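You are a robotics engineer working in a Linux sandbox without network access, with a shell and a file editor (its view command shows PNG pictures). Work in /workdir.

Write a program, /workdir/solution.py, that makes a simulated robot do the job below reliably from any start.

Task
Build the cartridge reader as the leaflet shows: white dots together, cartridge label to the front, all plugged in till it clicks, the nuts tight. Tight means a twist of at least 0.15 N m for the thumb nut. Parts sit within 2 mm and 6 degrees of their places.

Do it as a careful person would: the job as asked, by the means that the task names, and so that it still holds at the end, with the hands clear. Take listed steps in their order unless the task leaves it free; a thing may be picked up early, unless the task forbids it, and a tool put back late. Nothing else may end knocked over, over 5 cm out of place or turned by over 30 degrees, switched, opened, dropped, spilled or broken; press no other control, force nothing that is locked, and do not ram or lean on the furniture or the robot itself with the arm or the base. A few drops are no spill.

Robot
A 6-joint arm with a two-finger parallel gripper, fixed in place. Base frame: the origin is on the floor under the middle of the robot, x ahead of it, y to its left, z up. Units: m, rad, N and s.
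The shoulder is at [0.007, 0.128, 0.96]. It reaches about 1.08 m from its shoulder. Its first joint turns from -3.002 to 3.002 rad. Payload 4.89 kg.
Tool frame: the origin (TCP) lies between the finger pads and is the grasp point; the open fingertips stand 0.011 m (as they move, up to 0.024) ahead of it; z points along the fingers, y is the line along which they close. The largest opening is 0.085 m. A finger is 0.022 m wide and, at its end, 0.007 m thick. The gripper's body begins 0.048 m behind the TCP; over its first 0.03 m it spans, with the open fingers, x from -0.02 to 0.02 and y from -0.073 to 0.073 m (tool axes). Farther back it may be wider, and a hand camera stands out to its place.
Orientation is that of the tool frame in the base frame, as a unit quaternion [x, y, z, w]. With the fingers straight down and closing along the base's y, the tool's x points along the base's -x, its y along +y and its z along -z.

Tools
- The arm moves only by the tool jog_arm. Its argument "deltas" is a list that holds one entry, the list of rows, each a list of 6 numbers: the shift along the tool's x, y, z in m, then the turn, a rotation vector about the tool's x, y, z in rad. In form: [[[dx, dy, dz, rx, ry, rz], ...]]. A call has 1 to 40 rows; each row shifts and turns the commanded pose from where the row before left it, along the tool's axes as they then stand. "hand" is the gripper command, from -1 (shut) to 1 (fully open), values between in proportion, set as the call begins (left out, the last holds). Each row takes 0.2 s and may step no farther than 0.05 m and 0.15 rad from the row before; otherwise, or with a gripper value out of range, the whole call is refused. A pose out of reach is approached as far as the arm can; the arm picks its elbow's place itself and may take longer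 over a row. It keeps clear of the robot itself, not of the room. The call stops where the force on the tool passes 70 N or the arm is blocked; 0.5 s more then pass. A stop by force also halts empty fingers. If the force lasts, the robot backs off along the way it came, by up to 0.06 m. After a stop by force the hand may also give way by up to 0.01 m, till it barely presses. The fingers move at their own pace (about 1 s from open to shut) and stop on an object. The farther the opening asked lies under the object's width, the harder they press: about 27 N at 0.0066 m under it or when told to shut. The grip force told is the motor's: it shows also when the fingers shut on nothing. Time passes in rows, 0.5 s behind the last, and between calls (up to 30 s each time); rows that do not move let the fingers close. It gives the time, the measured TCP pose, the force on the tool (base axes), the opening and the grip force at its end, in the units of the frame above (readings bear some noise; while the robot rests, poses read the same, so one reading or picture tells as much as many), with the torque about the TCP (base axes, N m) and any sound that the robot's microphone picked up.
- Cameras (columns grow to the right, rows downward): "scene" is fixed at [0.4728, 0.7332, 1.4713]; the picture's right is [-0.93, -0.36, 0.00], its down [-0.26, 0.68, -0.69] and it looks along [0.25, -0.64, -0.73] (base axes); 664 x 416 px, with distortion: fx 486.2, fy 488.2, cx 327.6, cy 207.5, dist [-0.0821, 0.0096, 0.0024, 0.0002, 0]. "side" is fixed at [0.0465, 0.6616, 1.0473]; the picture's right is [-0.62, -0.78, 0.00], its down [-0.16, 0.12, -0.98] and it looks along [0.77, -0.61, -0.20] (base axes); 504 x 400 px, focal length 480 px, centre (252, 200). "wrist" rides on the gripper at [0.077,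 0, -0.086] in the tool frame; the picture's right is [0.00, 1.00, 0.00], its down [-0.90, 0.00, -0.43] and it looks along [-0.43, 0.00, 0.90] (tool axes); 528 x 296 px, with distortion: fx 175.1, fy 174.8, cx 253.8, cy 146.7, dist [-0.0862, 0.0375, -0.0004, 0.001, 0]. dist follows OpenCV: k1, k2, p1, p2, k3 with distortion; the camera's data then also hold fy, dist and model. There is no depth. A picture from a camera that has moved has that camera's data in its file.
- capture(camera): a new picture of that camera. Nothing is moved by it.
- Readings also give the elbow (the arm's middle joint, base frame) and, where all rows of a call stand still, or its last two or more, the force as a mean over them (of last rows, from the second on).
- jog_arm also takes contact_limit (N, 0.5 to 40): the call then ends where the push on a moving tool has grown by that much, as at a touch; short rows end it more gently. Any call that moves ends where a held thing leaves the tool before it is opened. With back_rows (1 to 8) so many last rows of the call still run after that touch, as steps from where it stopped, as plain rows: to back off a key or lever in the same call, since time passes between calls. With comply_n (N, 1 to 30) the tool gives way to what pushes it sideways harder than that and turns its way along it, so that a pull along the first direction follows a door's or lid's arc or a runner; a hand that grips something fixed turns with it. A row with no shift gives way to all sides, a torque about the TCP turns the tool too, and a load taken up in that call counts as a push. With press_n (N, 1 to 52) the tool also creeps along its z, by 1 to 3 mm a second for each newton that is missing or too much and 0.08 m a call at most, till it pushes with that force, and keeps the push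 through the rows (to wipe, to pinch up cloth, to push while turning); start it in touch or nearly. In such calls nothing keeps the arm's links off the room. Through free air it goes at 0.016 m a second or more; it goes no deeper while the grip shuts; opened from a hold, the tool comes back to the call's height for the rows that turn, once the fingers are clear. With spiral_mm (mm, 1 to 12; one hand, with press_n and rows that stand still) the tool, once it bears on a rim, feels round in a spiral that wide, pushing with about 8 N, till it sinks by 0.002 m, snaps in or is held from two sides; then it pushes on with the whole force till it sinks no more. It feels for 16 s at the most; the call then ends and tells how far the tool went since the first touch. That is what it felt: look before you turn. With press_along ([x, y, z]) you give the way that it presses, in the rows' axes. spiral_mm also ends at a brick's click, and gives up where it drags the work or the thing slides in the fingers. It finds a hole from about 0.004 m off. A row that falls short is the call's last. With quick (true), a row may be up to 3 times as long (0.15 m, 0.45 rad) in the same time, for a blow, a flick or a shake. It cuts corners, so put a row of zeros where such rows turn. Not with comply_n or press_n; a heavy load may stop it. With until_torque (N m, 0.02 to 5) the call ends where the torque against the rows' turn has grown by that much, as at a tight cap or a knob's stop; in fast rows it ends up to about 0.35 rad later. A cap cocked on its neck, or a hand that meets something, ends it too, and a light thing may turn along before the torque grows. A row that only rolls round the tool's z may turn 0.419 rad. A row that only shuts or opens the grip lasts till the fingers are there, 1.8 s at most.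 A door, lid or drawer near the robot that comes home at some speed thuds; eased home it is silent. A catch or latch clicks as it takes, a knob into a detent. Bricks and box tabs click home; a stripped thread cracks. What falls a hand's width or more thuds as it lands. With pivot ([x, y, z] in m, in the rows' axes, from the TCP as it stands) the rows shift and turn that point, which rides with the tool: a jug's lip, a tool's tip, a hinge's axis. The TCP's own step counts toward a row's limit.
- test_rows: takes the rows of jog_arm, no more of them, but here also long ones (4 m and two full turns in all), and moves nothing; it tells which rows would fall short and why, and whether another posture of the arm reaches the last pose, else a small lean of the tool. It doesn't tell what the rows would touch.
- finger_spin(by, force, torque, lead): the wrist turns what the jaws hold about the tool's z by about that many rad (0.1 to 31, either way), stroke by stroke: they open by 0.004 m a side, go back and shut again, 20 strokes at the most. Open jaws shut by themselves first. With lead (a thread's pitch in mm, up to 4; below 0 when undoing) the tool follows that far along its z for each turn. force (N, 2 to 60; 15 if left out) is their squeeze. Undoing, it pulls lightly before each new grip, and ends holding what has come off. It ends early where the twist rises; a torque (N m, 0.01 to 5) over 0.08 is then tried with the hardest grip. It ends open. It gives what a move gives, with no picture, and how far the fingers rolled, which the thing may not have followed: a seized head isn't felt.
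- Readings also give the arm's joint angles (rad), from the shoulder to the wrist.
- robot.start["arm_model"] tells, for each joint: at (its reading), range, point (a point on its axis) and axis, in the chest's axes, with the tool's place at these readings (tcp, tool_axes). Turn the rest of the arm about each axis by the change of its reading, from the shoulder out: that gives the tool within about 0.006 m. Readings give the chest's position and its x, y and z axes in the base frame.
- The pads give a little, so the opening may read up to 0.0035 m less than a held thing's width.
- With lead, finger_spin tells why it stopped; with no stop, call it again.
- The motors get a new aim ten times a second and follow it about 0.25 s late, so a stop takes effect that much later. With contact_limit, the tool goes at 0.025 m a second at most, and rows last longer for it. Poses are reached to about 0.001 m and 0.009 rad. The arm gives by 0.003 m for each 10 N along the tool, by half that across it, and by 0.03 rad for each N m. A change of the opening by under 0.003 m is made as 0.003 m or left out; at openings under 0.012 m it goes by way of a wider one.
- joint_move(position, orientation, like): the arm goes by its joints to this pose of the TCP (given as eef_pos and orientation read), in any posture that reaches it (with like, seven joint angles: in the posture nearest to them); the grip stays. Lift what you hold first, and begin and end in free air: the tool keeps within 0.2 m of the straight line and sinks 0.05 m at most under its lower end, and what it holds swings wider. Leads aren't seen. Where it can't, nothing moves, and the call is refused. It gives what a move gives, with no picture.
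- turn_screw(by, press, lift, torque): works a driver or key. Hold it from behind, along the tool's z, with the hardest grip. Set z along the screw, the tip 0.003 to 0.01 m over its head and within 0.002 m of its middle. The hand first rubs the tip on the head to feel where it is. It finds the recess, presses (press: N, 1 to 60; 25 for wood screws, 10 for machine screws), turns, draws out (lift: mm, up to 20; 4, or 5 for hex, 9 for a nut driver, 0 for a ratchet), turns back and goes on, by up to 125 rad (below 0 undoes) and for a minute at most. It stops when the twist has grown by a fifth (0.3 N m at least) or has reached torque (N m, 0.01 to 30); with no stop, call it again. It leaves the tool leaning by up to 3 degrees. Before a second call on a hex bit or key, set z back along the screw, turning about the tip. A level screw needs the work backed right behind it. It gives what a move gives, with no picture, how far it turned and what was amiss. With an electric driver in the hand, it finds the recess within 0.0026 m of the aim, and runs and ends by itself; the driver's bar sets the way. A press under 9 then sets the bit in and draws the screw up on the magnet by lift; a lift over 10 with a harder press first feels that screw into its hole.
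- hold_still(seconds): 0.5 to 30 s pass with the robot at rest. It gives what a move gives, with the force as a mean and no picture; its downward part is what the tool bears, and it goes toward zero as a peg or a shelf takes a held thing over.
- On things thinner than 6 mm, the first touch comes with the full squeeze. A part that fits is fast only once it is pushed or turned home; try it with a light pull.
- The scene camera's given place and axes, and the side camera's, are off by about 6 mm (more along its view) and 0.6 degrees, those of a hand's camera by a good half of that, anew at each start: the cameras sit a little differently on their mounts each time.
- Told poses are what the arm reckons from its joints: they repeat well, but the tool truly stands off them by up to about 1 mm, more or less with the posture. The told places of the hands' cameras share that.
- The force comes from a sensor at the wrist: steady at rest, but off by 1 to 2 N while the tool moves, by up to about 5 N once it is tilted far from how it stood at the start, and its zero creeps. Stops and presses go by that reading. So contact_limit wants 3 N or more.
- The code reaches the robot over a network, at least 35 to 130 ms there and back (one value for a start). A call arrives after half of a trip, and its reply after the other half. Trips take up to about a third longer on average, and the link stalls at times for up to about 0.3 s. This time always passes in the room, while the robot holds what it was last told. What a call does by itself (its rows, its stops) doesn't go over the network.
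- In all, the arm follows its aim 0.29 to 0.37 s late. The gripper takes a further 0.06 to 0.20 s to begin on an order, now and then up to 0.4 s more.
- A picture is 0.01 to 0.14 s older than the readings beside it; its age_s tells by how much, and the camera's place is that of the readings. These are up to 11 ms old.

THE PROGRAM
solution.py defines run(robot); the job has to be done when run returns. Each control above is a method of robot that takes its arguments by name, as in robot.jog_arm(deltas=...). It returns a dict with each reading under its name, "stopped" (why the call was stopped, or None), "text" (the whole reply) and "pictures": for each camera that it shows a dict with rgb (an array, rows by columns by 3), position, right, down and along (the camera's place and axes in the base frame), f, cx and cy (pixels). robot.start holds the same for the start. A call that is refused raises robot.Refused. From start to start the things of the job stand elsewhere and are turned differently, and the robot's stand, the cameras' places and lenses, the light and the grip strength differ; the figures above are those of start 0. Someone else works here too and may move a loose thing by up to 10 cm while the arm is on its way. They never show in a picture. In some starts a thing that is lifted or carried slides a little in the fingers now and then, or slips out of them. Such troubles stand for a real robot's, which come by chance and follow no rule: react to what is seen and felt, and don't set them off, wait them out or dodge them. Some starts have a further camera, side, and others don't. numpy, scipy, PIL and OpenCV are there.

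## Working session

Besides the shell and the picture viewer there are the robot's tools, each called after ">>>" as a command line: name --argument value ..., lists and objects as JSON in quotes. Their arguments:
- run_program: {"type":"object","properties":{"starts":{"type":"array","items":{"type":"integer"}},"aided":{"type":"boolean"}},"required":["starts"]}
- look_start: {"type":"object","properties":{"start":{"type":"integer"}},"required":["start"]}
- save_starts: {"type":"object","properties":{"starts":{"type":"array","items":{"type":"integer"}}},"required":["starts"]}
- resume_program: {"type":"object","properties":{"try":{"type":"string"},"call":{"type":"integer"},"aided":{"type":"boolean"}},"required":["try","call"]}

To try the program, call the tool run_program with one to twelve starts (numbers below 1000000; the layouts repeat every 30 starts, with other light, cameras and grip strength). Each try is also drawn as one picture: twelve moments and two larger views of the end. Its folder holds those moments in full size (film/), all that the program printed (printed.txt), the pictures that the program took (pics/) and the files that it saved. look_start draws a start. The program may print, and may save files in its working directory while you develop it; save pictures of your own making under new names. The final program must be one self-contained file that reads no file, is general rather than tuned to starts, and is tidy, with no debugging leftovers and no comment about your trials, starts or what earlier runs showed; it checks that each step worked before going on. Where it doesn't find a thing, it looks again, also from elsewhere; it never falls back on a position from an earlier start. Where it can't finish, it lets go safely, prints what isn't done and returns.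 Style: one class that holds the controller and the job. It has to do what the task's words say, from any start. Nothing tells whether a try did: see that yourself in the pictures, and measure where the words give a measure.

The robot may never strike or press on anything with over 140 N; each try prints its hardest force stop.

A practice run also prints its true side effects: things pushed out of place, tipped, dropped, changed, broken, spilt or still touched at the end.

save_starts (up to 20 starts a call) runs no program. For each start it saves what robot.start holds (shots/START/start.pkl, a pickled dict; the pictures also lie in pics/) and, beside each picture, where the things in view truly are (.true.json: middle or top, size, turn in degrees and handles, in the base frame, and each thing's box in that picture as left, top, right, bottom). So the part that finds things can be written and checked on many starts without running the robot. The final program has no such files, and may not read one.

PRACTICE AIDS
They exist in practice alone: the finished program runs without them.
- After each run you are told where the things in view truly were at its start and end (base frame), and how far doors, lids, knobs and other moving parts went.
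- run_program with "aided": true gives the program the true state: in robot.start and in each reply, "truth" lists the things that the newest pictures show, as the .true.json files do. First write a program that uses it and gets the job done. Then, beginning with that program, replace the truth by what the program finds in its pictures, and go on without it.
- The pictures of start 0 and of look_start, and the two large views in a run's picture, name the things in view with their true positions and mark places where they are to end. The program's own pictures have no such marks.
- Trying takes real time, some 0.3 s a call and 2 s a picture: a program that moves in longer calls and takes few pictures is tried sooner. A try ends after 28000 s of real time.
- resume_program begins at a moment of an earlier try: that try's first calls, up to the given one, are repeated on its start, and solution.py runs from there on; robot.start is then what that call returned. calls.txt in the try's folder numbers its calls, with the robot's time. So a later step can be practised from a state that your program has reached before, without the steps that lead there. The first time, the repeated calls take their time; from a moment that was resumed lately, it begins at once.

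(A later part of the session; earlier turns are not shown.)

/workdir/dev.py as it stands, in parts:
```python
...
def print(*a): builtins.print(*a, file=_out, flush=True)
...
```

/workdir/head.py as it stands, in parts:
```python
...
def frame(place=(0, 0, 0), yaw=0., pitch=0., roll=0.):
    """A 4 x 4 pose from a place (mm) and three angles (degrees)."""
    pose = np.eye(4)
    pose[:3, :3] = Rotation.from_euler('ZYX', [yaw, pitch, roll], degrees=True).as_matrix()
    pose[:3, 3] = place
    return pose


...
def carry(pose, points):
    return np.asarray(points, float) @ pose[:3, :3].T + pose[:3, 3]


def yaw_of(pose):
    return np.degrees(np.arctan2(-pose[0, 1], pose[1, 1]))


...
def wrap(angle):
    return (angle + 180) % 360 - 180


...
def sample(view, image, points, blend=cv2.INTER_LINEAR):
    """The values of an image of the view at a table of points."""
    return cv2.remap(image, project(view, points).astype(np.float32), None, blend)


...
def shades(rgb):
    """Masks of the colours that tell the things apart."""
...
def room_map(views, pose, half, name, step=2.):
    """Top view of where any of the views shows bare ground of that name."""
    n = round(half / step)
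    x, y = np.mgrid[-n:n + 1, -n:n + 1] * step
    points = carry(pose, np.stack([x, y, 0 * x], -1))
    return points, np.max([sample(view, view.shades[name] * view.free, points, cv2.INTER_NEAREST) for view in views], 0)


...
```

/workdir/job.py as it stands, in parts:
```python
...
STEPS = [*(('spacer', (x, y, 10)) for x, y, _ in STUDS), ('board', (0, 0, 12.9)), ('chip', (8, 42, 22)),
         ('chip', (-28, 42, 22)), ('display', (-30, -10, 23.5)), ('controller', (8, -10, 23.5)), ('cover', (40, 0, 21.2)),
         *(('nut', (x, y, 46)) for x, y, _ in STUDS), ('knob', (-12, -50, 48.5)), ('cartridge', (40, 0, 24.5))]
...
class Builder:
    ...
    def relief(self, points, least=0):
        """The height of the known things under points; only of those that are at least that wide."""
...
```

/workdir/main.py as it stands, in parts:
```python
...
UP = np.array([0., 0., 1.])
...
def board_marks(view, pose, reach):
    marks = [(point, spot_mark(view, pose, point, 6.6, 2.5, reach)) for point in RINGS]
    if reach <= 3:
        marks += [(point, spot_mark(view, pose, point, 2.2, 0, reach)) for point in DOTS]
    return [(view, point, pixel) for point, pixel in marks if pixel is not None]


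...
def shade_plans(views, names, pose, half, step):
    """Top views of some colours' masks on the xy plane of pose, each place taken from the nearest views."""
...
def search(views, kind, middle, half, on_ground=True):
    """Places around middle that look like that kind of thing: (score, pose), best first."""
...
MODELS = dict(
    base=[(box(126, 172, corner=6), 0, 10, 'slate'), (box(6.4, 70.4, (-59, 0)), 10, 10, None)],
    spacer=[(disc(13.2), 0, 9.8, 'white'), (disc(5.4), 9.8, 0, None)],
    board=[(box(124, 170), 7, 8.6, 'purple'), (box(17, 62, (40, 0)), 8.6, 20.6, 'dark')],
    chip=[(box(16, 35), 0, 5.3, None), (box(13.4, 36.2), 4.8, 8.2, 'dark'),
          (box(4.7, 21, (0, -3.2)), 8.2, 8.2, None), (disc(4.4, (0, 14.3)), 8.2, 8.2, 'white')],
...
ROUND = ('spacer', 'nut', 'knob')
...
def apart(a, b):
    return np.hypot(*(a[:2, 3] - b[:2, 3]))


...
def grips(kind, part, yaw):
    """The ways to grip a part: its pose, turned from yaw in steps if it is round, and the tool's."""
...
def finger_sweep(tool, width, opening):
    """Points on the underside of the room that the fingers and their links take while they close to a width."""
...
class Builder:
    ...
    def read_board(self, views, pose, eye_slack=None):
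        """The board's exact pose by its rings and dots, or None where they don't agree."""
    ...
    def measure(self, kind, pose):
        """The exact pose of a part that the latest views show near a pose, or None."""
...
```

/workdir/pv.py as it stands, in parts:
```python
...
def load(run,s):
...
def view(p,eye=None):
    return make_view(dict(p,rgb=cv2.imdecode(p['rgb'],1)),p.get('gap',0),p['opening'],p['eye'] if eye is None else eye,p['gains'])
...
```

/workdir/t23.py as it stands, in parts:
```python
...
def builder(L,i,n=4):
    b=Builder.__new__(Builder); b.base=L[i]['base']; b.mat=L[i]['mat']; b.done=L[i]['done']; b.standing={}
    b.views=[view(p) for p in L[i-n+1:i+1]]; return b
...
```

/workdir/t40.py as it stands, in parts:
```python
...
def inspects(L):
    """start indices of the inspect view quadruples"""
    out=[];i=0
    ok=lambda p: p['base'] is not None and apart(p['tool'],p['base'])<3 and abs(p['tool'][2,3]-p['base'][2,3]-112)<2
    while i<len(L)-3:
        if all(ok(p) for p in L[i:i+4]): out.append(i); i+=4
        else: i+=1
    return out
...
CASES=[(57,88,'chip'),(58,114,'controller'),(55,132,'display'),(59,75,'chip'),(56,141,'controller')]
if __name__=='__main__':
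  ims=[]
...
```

View /workdir/v/a.png

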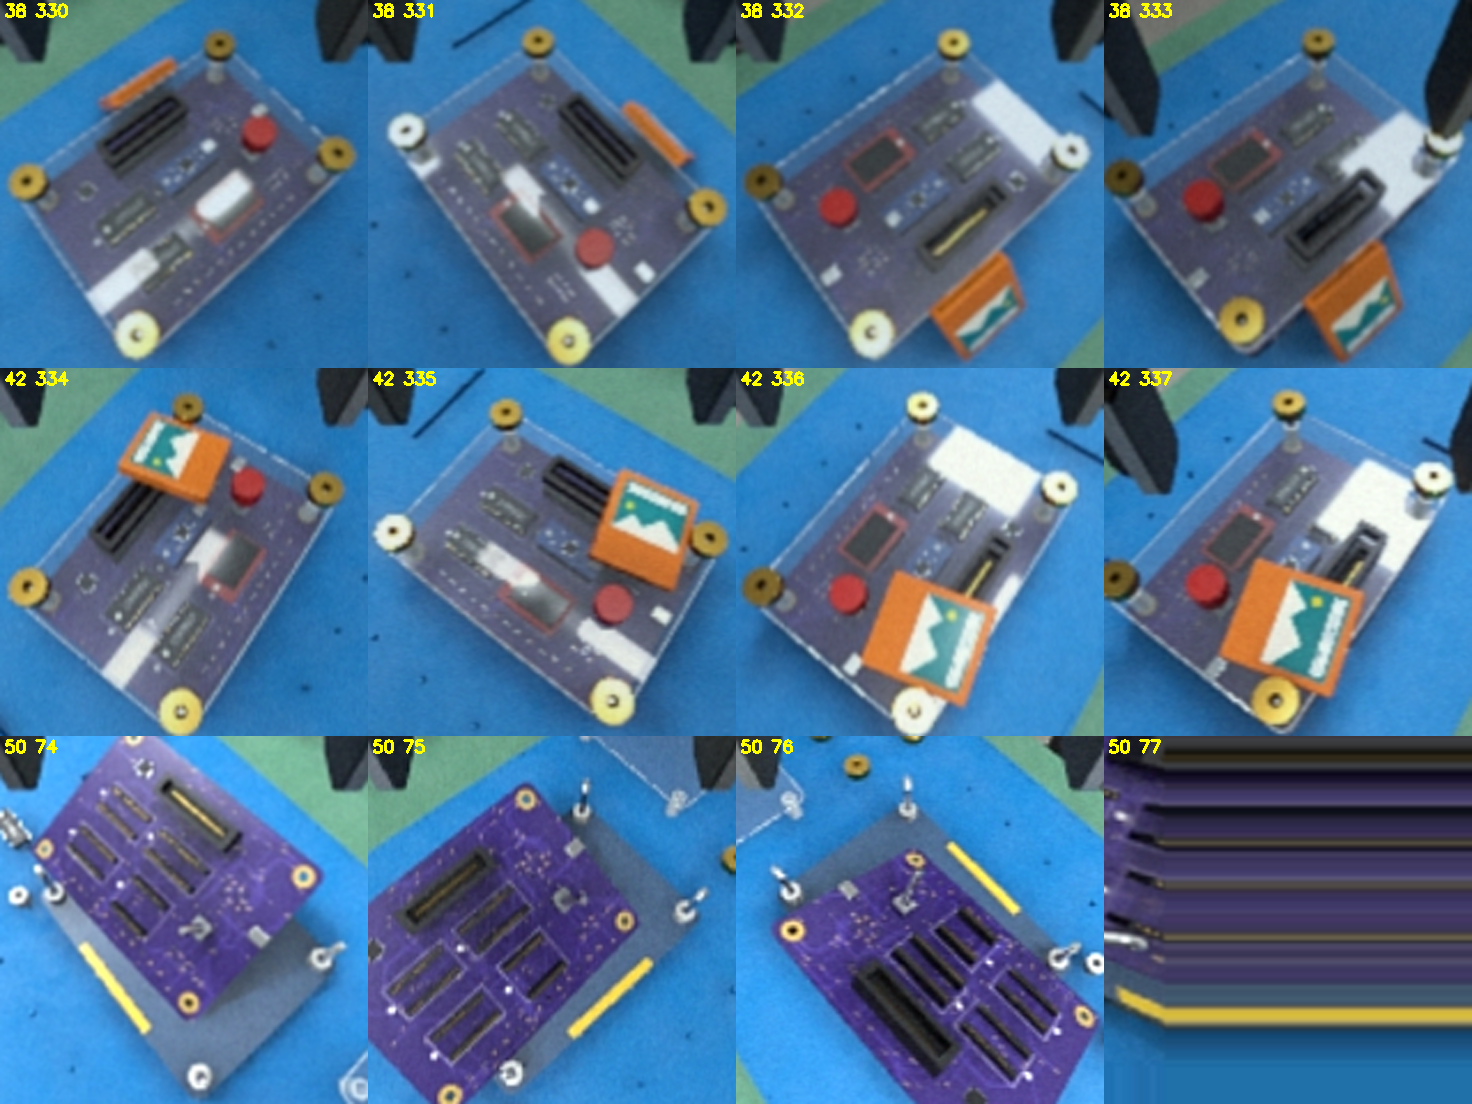

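```bash
cd /workdir && cp head.py head_v5.py && cp job.py job_v5.py
cat > t42.py <<'E'
from t40 import *
import glob
def changed(view, earlier, thr=18):
    old = min(earlier, key=lambda other: np.abs(other.told - view.told).sum())
    now, then = (cv2.GaussianBlur(image, (0, 0), .7) for image in (view.rgb, old.rgb))
    then *= np.median(now / (then + 1), (0, 1))
    square = np.ones((3, 3), np.uint8)
    marks = np.uint8(np.maximum(now - cv2.dilate(then, square), cv2.erode(then, square) - now).max(2) > thr)
    return cv2.morphologyEx(marks, cv2.MORPH_CLOSE, np.ones((5, 5), np.uint8))
def lumps(points, filled):
    count, labels = cv2.connectedComponents(cv2.morphologyEx(np.uint8(filled), cv2.MORPH_OPEN, np.ones((3, 3), np.uint8)))
    found = []
    for patch in (points[labels == k] for k in range(1, count)):
        centre, size, angle = cv2.minAreaRect(np.float32(patch[:, :2]))
        found.append(SimpleNamespace(points=patch, size=np.sort(size) + 2, pose=frame((*centre, patch[0, 2]), angle + 90 * (size[0] > size[1]))))
    return found
def stray(views, olds, base, top, thr=18):
    for v in views: v.shades['same'] = 1 - changed(v, olds, thr)
    found=[]
    for z in top + np.arange(2, 30, 2):
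        pose=frame([*base[:2,3], z])
        points, same = room_map(views, pose, 110, 'same')
        seen = np.sum([sample(v, v.free, points, cv2.INTER_NEAREST) for v in views],0)
        inside=(np.abs(carry(np.linalg.inv(base),points)[...,:2])<[85,108]).all(-1)
        found+=lumps(points,(same==0)&(seen>=3)&inside)
    return max(found,key=lambda l:len(l.points),default=None)
if __name__=='__main__':
  for s in sys.argv[2:]:
    L=load(sys.argv[1],s); I=inspects(L); ref=None
    for a,i in enumerate(I):
        if a==0: continue
        # reference: last inspect with fewer done (accepted) or first
        n=len(L[i]['done']); j=[k for k in I if k<i and len(L[k]['done'])<n] ; j=j[-1] if j else I[0]
        if L[i]['mat'] is None: continue
        kind=STEPS[min(n,15)][0]
        b=builder(L,i+3); top=float(b.relief(b.base[:3,3],100))
        l=stray(b.views,[view(p) for p in L[j:j+4]],b.base,top)
        T=[t for t in L[i+3]['truth']+L[i]['truth'] if kind in t['name']]
        if l is None: print(s,i,j,kind,None); continue
        t=min(T,key=lambda t:np.linalg.norm(np.array(t['centre'])*1000-l.pose[:3,3])) if T else None
        print(s,i,j,kind,'area',len(l.points)*4,'size',l.size,'over top %.0f'%(l.pose[2,3]-top),t and ((l.pose[:3,3]-np.array(t['centre'])*1000).round(1),round(wrap(2*(yaw_of(l.pose)-t['yaw']-90))/2),t['tilt']))
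E
export OPENBLAS_NUM_THREADS=1; time python t42.py 033 42 57 58 55 | awk '!(/None/ && seen[$1 $4]++>1)' | cut -c1-150
```

```text
42 25 16 spacer area 228 size [14. 22.] over top 2 (array([ 1.4, -5.3,  7.3]), 57, 0)
42 35 16 spacer area 176 size [12. 20.] over top 2 (array([ 1.2,  2.7, -2.7]), -29, 0)
42 45 35 spacer area 112 size [12. 12.] over top 2 (array([ 0.3, -1.4, -2.7]), 25, 0)
42 54 45 spacer area 228 size [14. 20.] over top 2 (array([-0.5,  3.7,  6.3]), -61, 90)
42 73 45 spacer None
42 83 73 spacer area 132 size [12. 14.] over top 10 (array([0.6, 2.8, 5.3]), 68, 0)
42 108 83 board area 19076 size [126. 180.] over top 2 (array([ -0.3,  -2.6, -27.7]), 0, 0)
42 118 108 chip area 304 size [12. 38.] over top 2 (array([ 0.8, -0.9, -2.2]), 0, 0)
42 128 118 chip area 300 size [10. 38.] over top 2 (array([ 0. ,  0.7, -2.2]), 0, 0)
42 138 128 display area 808 size [26. 44.] over top 10 (array([0.2, 1.7, 1.8]), 0, 0)
42 146 138 controller None
42 160 138 controller area 760 size [18. 46.] over top 10 (array([0.1, 0.8, 1.8]), 0, 0)
42 169 160 cover area 1248 size [38.7 70. ] over top 6 (array([-18.8, -23.3, -11.2]), 63, 0)
42 178 169 nut area 396 size [21.8 23.2] over top 8 (array([-0.3,  0.4,  0.5]), -29, 0)
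42 196 169 nut area 428 size [23.5 24.4] over top 12 (array([0.5, 0.5, 0.5]), -61, 0)
42 206 196 nut area 420 size [22. 22.] over top 14 (array([0.3, 0.9, 2.5]), 72, 0)
42 215 206 nut None
42 225 206 nut area 292 size [18.3 26.1] over top 12 (array([-2. , -2. ,  0.5]), 57, 0)
42 267 225 nut None
42 296 225 nut area 396 size [22. 22.] over top 12 (array([-1.2, -0.8,  0.5]), 53, 0)
42 310 296 knob None
42 324 296 knob area 388 size [22. 22.] over top 10 (array([ 0.7,  0.7, -0.5]), -43, 0)
57 26 16 spacer area 1388 size [ 16. 122.] over top 4 (array([44. , 60.2,  8.6]), 69, 0)
57 36 26 spacer area 96 size [10. 12.] over top 12 (array([ 1.1, -2.9,  6.6]), 72, 0)
57 46 36 spacer area 92 size [10. 12.] over top 8 (array([-0.9,  1. ,  2.6]), -9, 0)
57 56 46 spacer area 144 size [12. 14.] over top 6 (array([ 0.2, -0. ,  0.6]), -5, 0)
57 73 56 board area 19264 size [126. 174.] over top 4 (array([  0. ,   0. , -26.4]), 0, 0)
57 87 73 chip area 688 size [23.2 41.6] over top 2 (array([ 1.2, -1.5, -5.9]), -2, 9)
57 106 73 chip area 708 size [23.2 43. ] over top 2 (array([ 1.8, -2.9, -5.9]), -2, 9)
57 142 106 chip None
57 210 106 chip None
58 26 16 spacer area 760 size [12. 76.] over top 2 (array([92.6, 76.3,  7. ]), -29, 0)
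58 36 26 spacer area 128 size [12. 14.] over top 4 (array([-1.5, -0.6, -1. ]), -23, 0)
58 46 36 spacer area 140 size [12. 14.] over top 6 (array([-0.6,  0.2,  1. ]), -63, 0)
58 61 46 spacer area 116 size [10. 14.] over top 10 (array([-0.6,  2.5,  5. ]), 69, 0)
58 70 61 board area 18976 size [126. 174.] over top 2 (array([  0.3,  -0.5, -28. ]), 0, 0)
58 80 70 chip area 276 size [ 8. 38.] over top 4 (array([-0.1, -1.4, -0.5]), 0, 0)
58 90 80 chip area 308 size [10. 38.] over top 2 (array([-0.7,  0.4, -2.5]), 0, 0)
58 104 90 display area 816 size [26. 46.] over top 10 (array([-1.2,  0.2,  1.5]), 0, 0)
58 113 104 controller area 872 size [25.1 46.7] over top 8 (array([-1.1, -1.4, -1.5]), 3, 83)
58 131 104 controller area 864 size [26. 46.] over top 6 (array([-0.7, -2.6, -3.5]), -4, 83)
55 25 16 spacer area 1132 size [16. 88.] over top 2 (array([-35.9,  -9.2,  -3.1]), 52, 0)
55 44 16 spacer area 1168 size [16. 82.] over top 2 (array([ 93.1, -19. ,   6.9]), -12, 0)
55 54 44 spacer area 96 size [10. 12.] over top 10 (array([ 1.2, -3. ,  4.9]), 23, 0)
55 64 54 spacer area 68 size [ 8. 10.] over top 4 (array([ 0.2,  1.9, -1.1]), 76, 0)
55 79 64 spacer area 156 size [14. 14.] over top 4 (array([ 0.2, -0.9, -1.1]), 41, 0)
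55 88 79 board area 19212 size [126. 172.] over top 2 (array([  0.2,   0.9, -28.1]), 0, 0)
55 98 88 chip area 316 size [10. 38.] over top 4 (array([-1. , -1.6, -0.6]), 0, 0)
55 113 98 chip area 112 size [10. 12.] over top 2 (array([ 17.9, -10.8,  19.4]), 87, 0)
55 123 98 chip area 152 size [10. 18.] over top 4 (array([-0.3,  8.3, -0.6]), 0, 0)
55 132 123 display area 1168 size [35.5 48.8] over top 4 (array([-0.3, -1.7, -4.6]), 7, 10)
55 140 123 display area 1216 size [32. 48.] over top 8 (array([ 0.9, -2. , -0.6]), -11, 10)
55 148 123 display area 1164 size [32.9 49. ] over top 6 (array([ 0.2, -2.8, -2.6]), -2, 10)
55 156 123 display area 1168 size [33.9 47.1] over top 4 (array([-0.6, -3.1, -4.6]), 5, 10)
55 164 123 display area 1208 size [34.1 47.1] over top 6 (array([ 0.2, -1.5, -2.6]), 2, 10)
55 172 123 display area 1120 size [32.6 46.1] over top 4 (array([-0.5, -2.4, -4.6]), 3, 10)
55 180 123 display area 1188 size [32.2 47. ] over top 10 (array([ 0.2, -1.8,  1.4]), -2, 10)
55 188 123 display area 1156 size [33.6 45.6] over top 8 (array([-1. , -2.3, -0.6]), 7, 10)
55 196 123 display area 1176 size [32. 48.] over top 8 (array([ 0.8, -2.1, -0.6]), -11, 10)
55 204 123 display area 1180 size [34.4 47.6] over top 6 (array([-1.3, -1.7, -2.6]), 5, 10)
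real	0m18.305s
user	0m17.548s
sys	0m0.665s
```

```bash
cd /workdir && cat > t43.py <<'E'
from t42 import *
def footprints(b, views, kind, middle, half):
    points, bare = room_map(views, frame([*middle[:2], b.mat[2, 3] + 3]), half, 'ground')
    colour = next(s[3] for s in MODELS[kind] if s[3])
    seen = np.max([sample(v, v.free, points, cv2.INTER_NEAREST) for v in views],0)
    off_work = (np.abs(carry(np.linalg.inv(b.base), points)[..., :2]) > [64, 87]).any(-1)
    out=[]
    for l in lumps(points, (bare == 0) & off_work & (seen>0)):
        share = np.array([sample(v, np.uint8(v.shades[colour]), l.points[None], cv2.INTER_NEAREST)[0] for v in views])
        vis = np.array([sample(v, v.free, l.points[None], cv2.INTER_NEAREST)[0] for v in views])
        l.share = (share*vis).sum(0)/np.maximum(vis.sum(0),1)
        out.append(l)
    return out
if __name__=='__main__':
  for s,name,sets in ((45,'display',[(110,4),(114,6),(124,6)]),(47,'chip',[(102,4),(121,6),(127,6)]),(59,'chip',[(78,4),(92,6),(98,6)]),(56,'controller',[(144,4),(148,6),(170,6)]),(38,'cartridge',[(333,4),(337,6),(347,6)])):
    L=load('033',s)
    for i,n in sets:
        b=builder(L,i+n-1,n); mid=L[i]['tool'][:3,3] if n==4 else b.base[:3,3]
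        T=[t for p in L[i:i+n] for t in p['truth'] if name in t['name'] and t['tilt']>45]
        c=np.array(T[0]['centre'])*1000
        print(s,name,i,n,'dist',np.hypot(*(c-mid)[:2]).round())
        for l in footprints(b,b.views,name,mid,130 if n==4 else 460):
            d=l.pose[:3,3]-c
            if np.hypot(*d[:2])<20 or l.share.mean()>.1 and 25<l.size[1]<75:
                print('   ','TRUE' if np.hypot(*d[:2])<20 else '    ',d[:2].round(1),'size',l.size,'share %.2f'%l.share.mean(),'yaw',round(wrap(2*(yaw_of(l.pose)-T[0]['yaw']-90))/2), carry(np.linalg.inv(b.base),l.pose[:3,3])[:2].round())
E
export OPENBLAS_NUM_THREADS=1; time python t43.py | cut -c1-150
```

```text
45 display 110 4 dist 54.0
    TRUE [0.8 0.9] size [31.4 46. ] share 0.75 yaw -1 [-103.   38.]
45 display 114 6 dist 111.0
    TRUE [0.4 0.5] size [29.7 47.6] share 0.74 yaw 0 [-104.   38.]
         [  19.3 -391. ] size [24. 26.] share 0.71 yaw -40 [ -86. -354.]
         [  53.3 -299. ] size [12. 54.] share 0.22 yaw -40 [ -51. -262.]
45 display 124 6 dist 111.0
    TRUE [1.2 0.3] size [31.  47.3] share 0.72 yaw 0 [-103.   37.]
         [  17.3 -391. ] size [20. 26.] share 0.77 yaw -40 [ -88. -354.]
47 chip 102 4 dist 107.0
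    TRUE [0.3 0.5] size [15.7 38. ] share 0.98 yaw 0 [-64. 161.]
47 chip 121 6 dist 174.0
         [-100.9  100.8] size [38. 54.] share 0.60 yaw -36 [-166.  262.]
    TRUE [1.6 1.5] size [12.5 33.6] share 0.96 yaw -2 [-64. 163.]
         [  15.1 -423.2] size [10. 54.] share 0.97 yaw -36 [ -50. -262.]
         [15.1 70.8] size [14. 30.] share 0.11 yaw -36 [-50. 232.]
47 chip 127 6 dist 174.0
         [-97.6  96.6] size [36.7 49.3] share 0.60 yaw -59 [-163.  258.]
    TRUE [0.4 0.4] size [13.6 36.4] share 1.00 yaw -2 [-65. 161.]
         [  15.1 -422.2] size [10. 52.] share 0.92 yaw -36 [ -50. -261.]
59 chip 78 4 dist 43.0
    TRUE [-0.1 -1.9] size [17.6 35.9] share 0.98 yaw 13 [-80.  23.]
         [ 31.4 122.6] size [16. 30.] share 0.65 yaw -32 [-48. 147.]
         [146.4 -82.4] size [ 6. 40.] share 0.34 yaw -32 [ 66. -58.]
59 chip 92 6 dist 84.0
         [-76.7 200.9] size [28. 48.] share 0.60 yaw -32 [-156.  226.]
    TRUE [ 0.5 -0.6] size [16.7 37.3] share 0.97 yaw 7 [-80.  24.]
         [  31.3 -286.1] size [12. 54.] share 0.96 yaw -32 [ -50. -262.]
         [  77.  -413.2] size [25.3 26.4] share 0.28 yaw 24 [  -5. -389.]
         [ 208.3 -248.1] size [10. 26.] share 0.92 yaw -32 [ 127. -224.]
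59 chip 98 6 dist 84.0
         [-73.4 199.6] size [33.8 49.1] share 0.53 yaw -39 [-153.  224.]
    TRUE [ 0.5 -1.3] size [16. 36.] share 0.97 yaw 5 [-80.  23.]
         [  32.4 -285. ] size [11.1 56.3] share 0.90 yaw -27 [ -49. -261.]
         [  76.3 -413.1] size [22. 28.] share 0.32 yaw -32 [  -5. -389.]
         [146.3  -5.1] size [ 6. 32.] share 0.59 yaw -32 [66. 19.]
         [146.3  27.9] size [ 6. 30.] share 0.25 yaw -32 [66. 52.]
         [ 213.1 -230.2] size [19.4 71. ] share 0.69 yaw -36 [ 132. -207.]
56 controller 144 4 dist 40.0
    TRUE [-0.3  0.4] size [14. 38.] share 0.30 yaw -11 [ -7. 101.]
56 controller 148 6 dist 101.0
         [-131.9 -346.6] size [24. 26.] share 0.19 yaw 79 [-139. -246.]
         [ -43.9 -361.6] size [12. 52.] share 0.11 yaw 79 [ -51. -261.]
    TRUE [ 2.1 -2.6] size [22. 44.] share 0.42 yaw -11 [-5. 98.]
56 controller 170 6 dist 101.0
         [ -42.9 -360.6] size [10. 54.] share 0.22 yaw 79 [ -50. -260.]
    TRUE [ 0.1 -2.6] size [22. 44.] share 0.44 yaw -11 [-7. 98.]
    TRUE [15.1  3.4] size [6. 6.] share 0.28 yaw -11 [  8. 104.]
         [ 73.1 -49.6] size [ 6. 28.] share 0.46 yaw 79 [66. 51.]
38 cartridge 333 4 dist 50.0
    TRUE [-6.2 -0.8] size [22. 50.] share 0.38 yaw 2 [ 75. -22.]
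    TRUE [16.8  0.2] size [ 8. 24.] share 0.02 yaw 2 [ 98. -21.]
38 cartridge 337 6 dist 84.0
    TRUE [0.6 9.4] size [38. 74.] share 0.15 yaw 2 [ 82. -12.]
38 cartridge 347 6 dist 84.0
    TRUE [1.6 1.4] size [40. 90.] share 0.13 yaw 2 [ 83. -20.]
real	0m4.483s
user	0m3.617s
sys	0m0.848s
```

```bash
cd /workdir && cat > t44.py <<'E'
from t42 import *
from collections import Counter
C=Counter(); P=[]
for run,ss in (('028',(2,14,17,19,21,22,24,25,27,28,29)),('033',(42,45,47,50,55,56,57,58,59))):
  for s in ss:
    L=load(run,s); I=inspects(L)
    for i in I:
        n=len(L[i]['done'])
        if not 4<=n<=8: continue
        b=builder(L,i+3); pose=b.read_board(b.views,b.base@frame((0,0,12.9)))
        if pose is None: continue
        T=[t for t in L[i+3]['truth'] if 'board' in t['name']][0]
        marks=[m for v in b.views for m in board_marks(v,pose,2)]
        dots=sum(abs(m[1][0])<40 for m in marks)
        purple=shade_plans(b.views, ['purple'], pose @ frame(UP * 8.6), (55, 80), 4.).mean()
        good=T['tilt']<3
        C[good,dots]+=1; P.append((good,round(float(purple),2),len(marks)-dots))
print(sorted(C.items())); print(sorted(P)[:24])
E
export OPENBLAS_NUM_THREADS=1; time python t44.py | cut -c1-900
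```

```text
Traceback (most recent call last):
  File "/workdir/t44.py", line 10, in <module>
    b=builder(L,i+3); pose=b.read_board(b.views,b.base@frame((0,0,12.9)))
                           ~~~~~~~~~~~~^^^^^^^^^^^^^^^^^^^^^^^^^^^^^^^^^^
  File "/workdir/main.py", line 792, in read_board
    pose, self.eye[:], miss = adjust(marks, pose, np.full(6, 10), eye_slack)
          ^^^^^^^^
AttributeError: 'Builder' object has no attribute 'eye'

real	0m0.492s
user	0m0.427s
sys	0m0.065s
```

```bash
cd /workdir && sed -i "s/b.standing={}$/b.standing={}; b.eye=L[i]['eye'].copy(); b.headroom=0; b.bumps=[]/" t23.py && export OPENBLAS_NUM_THREADS=1; time python t44.py | cut -c1-900
```

```text
[((True, np.int64(5)), 1), ((True, np.int64(6)), 1), ((True, np.int64(7)), 4), ((True, np.int64(8)), 12), ((True, np.int64(9)), 15), ((True, np.int64(10)), 15), ((True, np.int64(11)), 11), ((True, np.int64(12)), 10), ((True, np.int64(13)), 9), ((True, np.int64(14)), 29), ((True, np.int64(15)), 9), ((True, np.int64(16)), 13)]
[(True, 0.54, np.int64(12)), (True, 0.56, np.int64(12)), (True, 0.56, np.int64(14)), (True, 0.57, np.int64(12)), (True, 0.58, np.int64(12)), (True, 0.58, np.int64(13)), (True, 0.58, np.int64(14)), (True, 0.58, np.int64(14)), (True, 0.58, np.int64(14)), (True, 0.59, np.int64(12)), (True, 0.59, np.int64(13)), (True, 0.59, np.int64(13)), (True, 0.59, np.int64(13)), (True, 0.59, np.int64(13)), (True, 0.59, np.int64(14)), (True, 0.59, np.int64(14)), (True, 0.6, np.int64(13)), (True, 0.6, np.int64(13)), (True, 0.6, np.int64(14)), (True, 0.61, np.int64(12)), (True, 0.61, np.int64(13)), (True, 0.61, np.int64(13)), (True, 0.61, np.int64(13)), (True, 0.61, np.int64(13))]
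real	0m30.666s
user	0m29.790s
sys	0m0.820s
```

```bash
cd /workdir && cat > t45.py <<'E'
from t42 import *
for s,idx in ((42,(94,)),(50,(76,86,96))):
    L=load('033',s)
    for i in idx:
        b=builder(L,i); pose=b.read_board(b.views,b.base@frame((0,0,12.9)))
        if pose is None: print(None); continue
        marks=[m for v in b.views for m in board_marks(v,pose,2)]
        print(s,i,len(marks),sum(abs(m[1][0])<40 for m in marks),shade_plans(b.views, ['purple'], pose @ frame(UP * 8.6), (55, 80), 4.).mean())
L=load('033',46); b=builder(L,36); b.standing={}
part=b.measure('spacer',frame((646,180,744))); print(part, carry(np.linalg.inv(b.base),part[:3,3]))
for pose,tool in grips('spacer',part,0):
    sw=finger_sweep(tool,12.5,22.5); d=b.relief(sw)+1.2-sw[:,2]; print(d.max(), carry(np.linalg.inv(b.base),sw[d.argmax()]))
E
export OPENBLAS_NUM_THREADS=1; time python t45.py | cut -c1-900
```

```text
42 94 12 0 0.36145234
50 76 14 2 0.547072
50 86 13 2 0.55951434
50 96 14 2 0.5579736
[[  0.8  -0.   -0.5 648.8]
 [ -0.5  -0.   -0.8 184.4]
 [  0.    1.   -0.  749.7]
 [  0.    0.    0.    1. ]] [-85.8  98.4   6.4]
10.904565552355166 [-52.9  77.   46.3]
10.904565552355166 [-52.9  77.   46.3]
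real	0m2.086s
user	0m1.966s
sys	0m0.113s
```

```bash
cd /workdir && for k in spacer nut knob cartridge; do echo $k; cat runs/0{24,28,33}_*/out.txt | grep -A3 "score $k" | awk -v k=$k '/score/{s=$NF} /done/{print "ok",s} /NOT ACC/{print "no",s}' | sort | uniq -c | tr '\n' ';'; echo; done
cat > t46.py <<'E'
from t42 import *
for run,s in (('033',53),('033',42)):
    L=load(run,s)
    for i in range(3,len(L)):
        T=[t for t in L[i]['truth'] or [] if 'game cart' in t['name'] and t['tilt']>45]
        if T and all(apart(L[j]['tool'],L[i]['tool'])<2 and L[j]['held'] is None for j in range(i-3,i)):
            b=builder(L,i); c=np.array(T[0]['centre'])*1000
            print(s,i,T[0]['tilt'],[(round(sc,2),round(apart(p,frame(c)))) for sc,p in search(b.views,'cartridge',np.r_[c[:2],744],(120,120))])
E
export OPENBLAS_NUM_THREADS=1; python t46.py | head -8
```

```text
spacer
      1 no 0;     19 no 0.4;      1 no 0.5;      1 ok 0.5;      1 ok 0.6;     38 ok 0.7;     84 ok 0.8;     16 ok 0.9;
nut
      5 no 0.2;      8 no 0.3;      1 no 0.4;      2 ok 0.4;      6 ok 0.5;     44 ok 0.6;     21 ok 0.7;     13 ok 0.8;      2 ok 0.9;
knob
      6 no 0;     18 ok 0.9;      4 ok 1.0;
cartridge
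     12 no 0;     12 ok 0.6;      8 ok 0.7;
53 380 90 [(0.2, 23)]
53 384 90 [(0.22, 15), (0.19, 18)]
53 388 90 [(0.18, 5)]
42 336 87 [(0.27, 25), (0.15, 10)]
42 340 87 [(0.25, 24), (0.17, 10)]
42 344 87 [(0.25, 24), (0.17, 10)]
42 348 87 [(0.28, 25), (0.16, 10)]
42 352 87 [(0.25, 25), (0.16, 10)]
```

```bash
cd /workdir && grep -A2 -E "score spacer 0\.[56]" runs/0{23,24,28,32,33}_*/out.txt | cut -c1-260
```

```text
runs/023_start7/out.txt:295 p80 score spacer 0.6
runs/023_start7/out.txt-295 p80 track base [-0.05  0.02 -0.02] 0.3
runs/023_start7/out.txt-295 p80 sits spacer [736.8  60.6 758.7] yaw 0.0 tilt 0.0 | err [-0.2 -0.4 -0.3] yaw 0 true tilt 0 [-0.  -0.1 -0.2  0. ]
--
runs/028_start22/out.txt:103 p29 score spacer 0.6
runs/028_start22/out.txt-103 p29 track base [ 0.15 -0.   -0.08] 0.3
runs/028_start22/out.txt-103 p29 sits spacer [786.9  61.4 759.6] yaw 0.2 tilt 0.0 | err [-1.1  0.4  0.6] yaw 0 true tilt 0 [ 0.1 -0.   0.5  0.1]
--
runs/032_start10/out.txt:202 p49 score spacer 0.6
runs/032_start10/out.txt-202 p49 track base [0.07 0.03 0.05] 0.1
runs/032_start10/out.txt-202 p49 sits spacer [736.9  61.4 758.1] yaw -0.1 tilt 0.0 | err [-1.1  0.4 -0.9] yaw 0 true tilt 0 [ 0.1 -0.1 -0.2 -0. ]
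--
runs/032_start23/out.txt:195 p49 score spacer 0.6
runs/032_start23/out.txt-195 p49 track base [-0.07  0.14  0.01] 0.2
runs/032_start23/out.txt-195 p49 sits spacer [786.8  61.7 758.3] yaw 0.1 tilt 0.0 | err [-0.2 -0.3 -0.7] yaw 0 true tilt 0 [-0.1  0.1 -0.8 -0. ]
--
runs/032_start23/out.txt:305 p64 score spacer 0.6
runs/032_start23/out.txt-305 p64 track base [-0.07  0.02 -0.05] 0.4
runs/032_start23/out.txt-305 p64 sits spacer [682.4  61.2 758.6] yaw 0.1 tilt 0.0 | err [-0.6  0.2 -0.4] yaw 0 true tilt 0 [-0.3 -0.2 -0.4  0. ]
--
runs/033_start46/out.txt:349 p96 score spacer 0.5
runs/033_start46/out.txt-   NOT ACCEPTED inf [(array([-88.,  94.,   7.]), 146.0, 90), (array([-97., -76.,   6.]), 143.0, 0), (array([-164.,  -38.,    4.]), 71.0, 30), (array([-151., -101.,    6.]), -57.0, 0)]
runs/033_start46/out.txt-356 p100 free spacer [645.9 180.1 749.1] yaw 1.2 tilt 4.7 | err [-0.1  0.1 -0.9] yaw 0 true tilt 90
--
runs/033_start50/out.txt:138 p33 score spacer 0.5
runs/033_start50/out.txt-138 p33 track base [-0.    0.01  0.01] 0.1
runs/033_start50/out.txt-138 p33 sits spacer [736.4 261.  759.5] yaw 0.3 tilt 0.0 | err [125.4 -20.   10.5] yaw 0 true tilt 0 [-0.1 -0.   1.  -0. ]
```

```bash
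cd /workdir && cat > t47.py <<'E'
from t42 import *
from collections import defaultdict
R=defaultdict(list)
for run,ss in (('028',(2,14,17,19,21,22,24,28,29)),('033',(38,42,45,46,47,50,53,55)),('032',(10,23))):
  for s in ss:
    L=load(run,s); I=inspects(L)
    for i in I[1:]:
        n=len(L[i]['done']); kind,place=STEPS[min(n,15)]
        if kind not in ROUND+('cartridge',) or n==0 or L[i]['mat'] is None: continue
        j=[k for k in I if k<i and len(L[k]['done'])<n][-1]
        olds=[view(p) for p in L[j:j+4]]; views=[view(p) for p in L[i:i+4]]
        seat=L[i]['base']@frame(place); s0=MODELS[kind][0]
        pts=carry(seat,[np.c_[s0[0]*.7,np.full(len(s0[0]),s0[2])]])
        sh=[sample(v,changed(v,olds),pts).mean() for v in views]
        there=any(apart(frame(np.array(t['centre'])*1000),seat)<3 and kind in t['name'] and 'reader' not in t['name'] for p in L[i:i+4] for t in p['truth'])
        R[kind,there].append(round(float(np.mean(sh)),2))
for k in R: print(k,len(R[k]),sorted(R[k])[:10] if k[1] else sorted(R[k])[-10:])
E
export OPENBLAS_NUM_THREADS=1; time python t47.py
```

```text
('spacer', True) 51 [0.91, 0.92, 0.92, 0.94, 0.94, 0.94, 0.94, 0.94, 0.94, 0.94]
('nut', True) 48 [0.8, 0.83, 0.86, 0.86, 0.86, 0.86, 0.88, 0.89, 0.89, 0.91]
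('knob', True) 12 [1.0, 1.0, 1.0, 1.0, 1.0, 1.0, 1.0, 1.0, 1.0, 1.0]
('cartridge', True) 10 [1.0, 1.0, 1.0, 1.0, 1.0, 1.0, 1.0, 1.0, 1.0, 1.0]
('nut', False) 9 [0.0, 0.0, 0.0, 0.0, 0.0, 0.02, 0.02, 0.05, 0.11]
('spacer', False) 6 [0.0, 0.0, 0.0, 0.0, 0.08, 0.81]
('knob', False) 3 [0.0, 0.0, 0.03]
real	0m24.704s
user	0m23.786s
sys	0m0.812s
```

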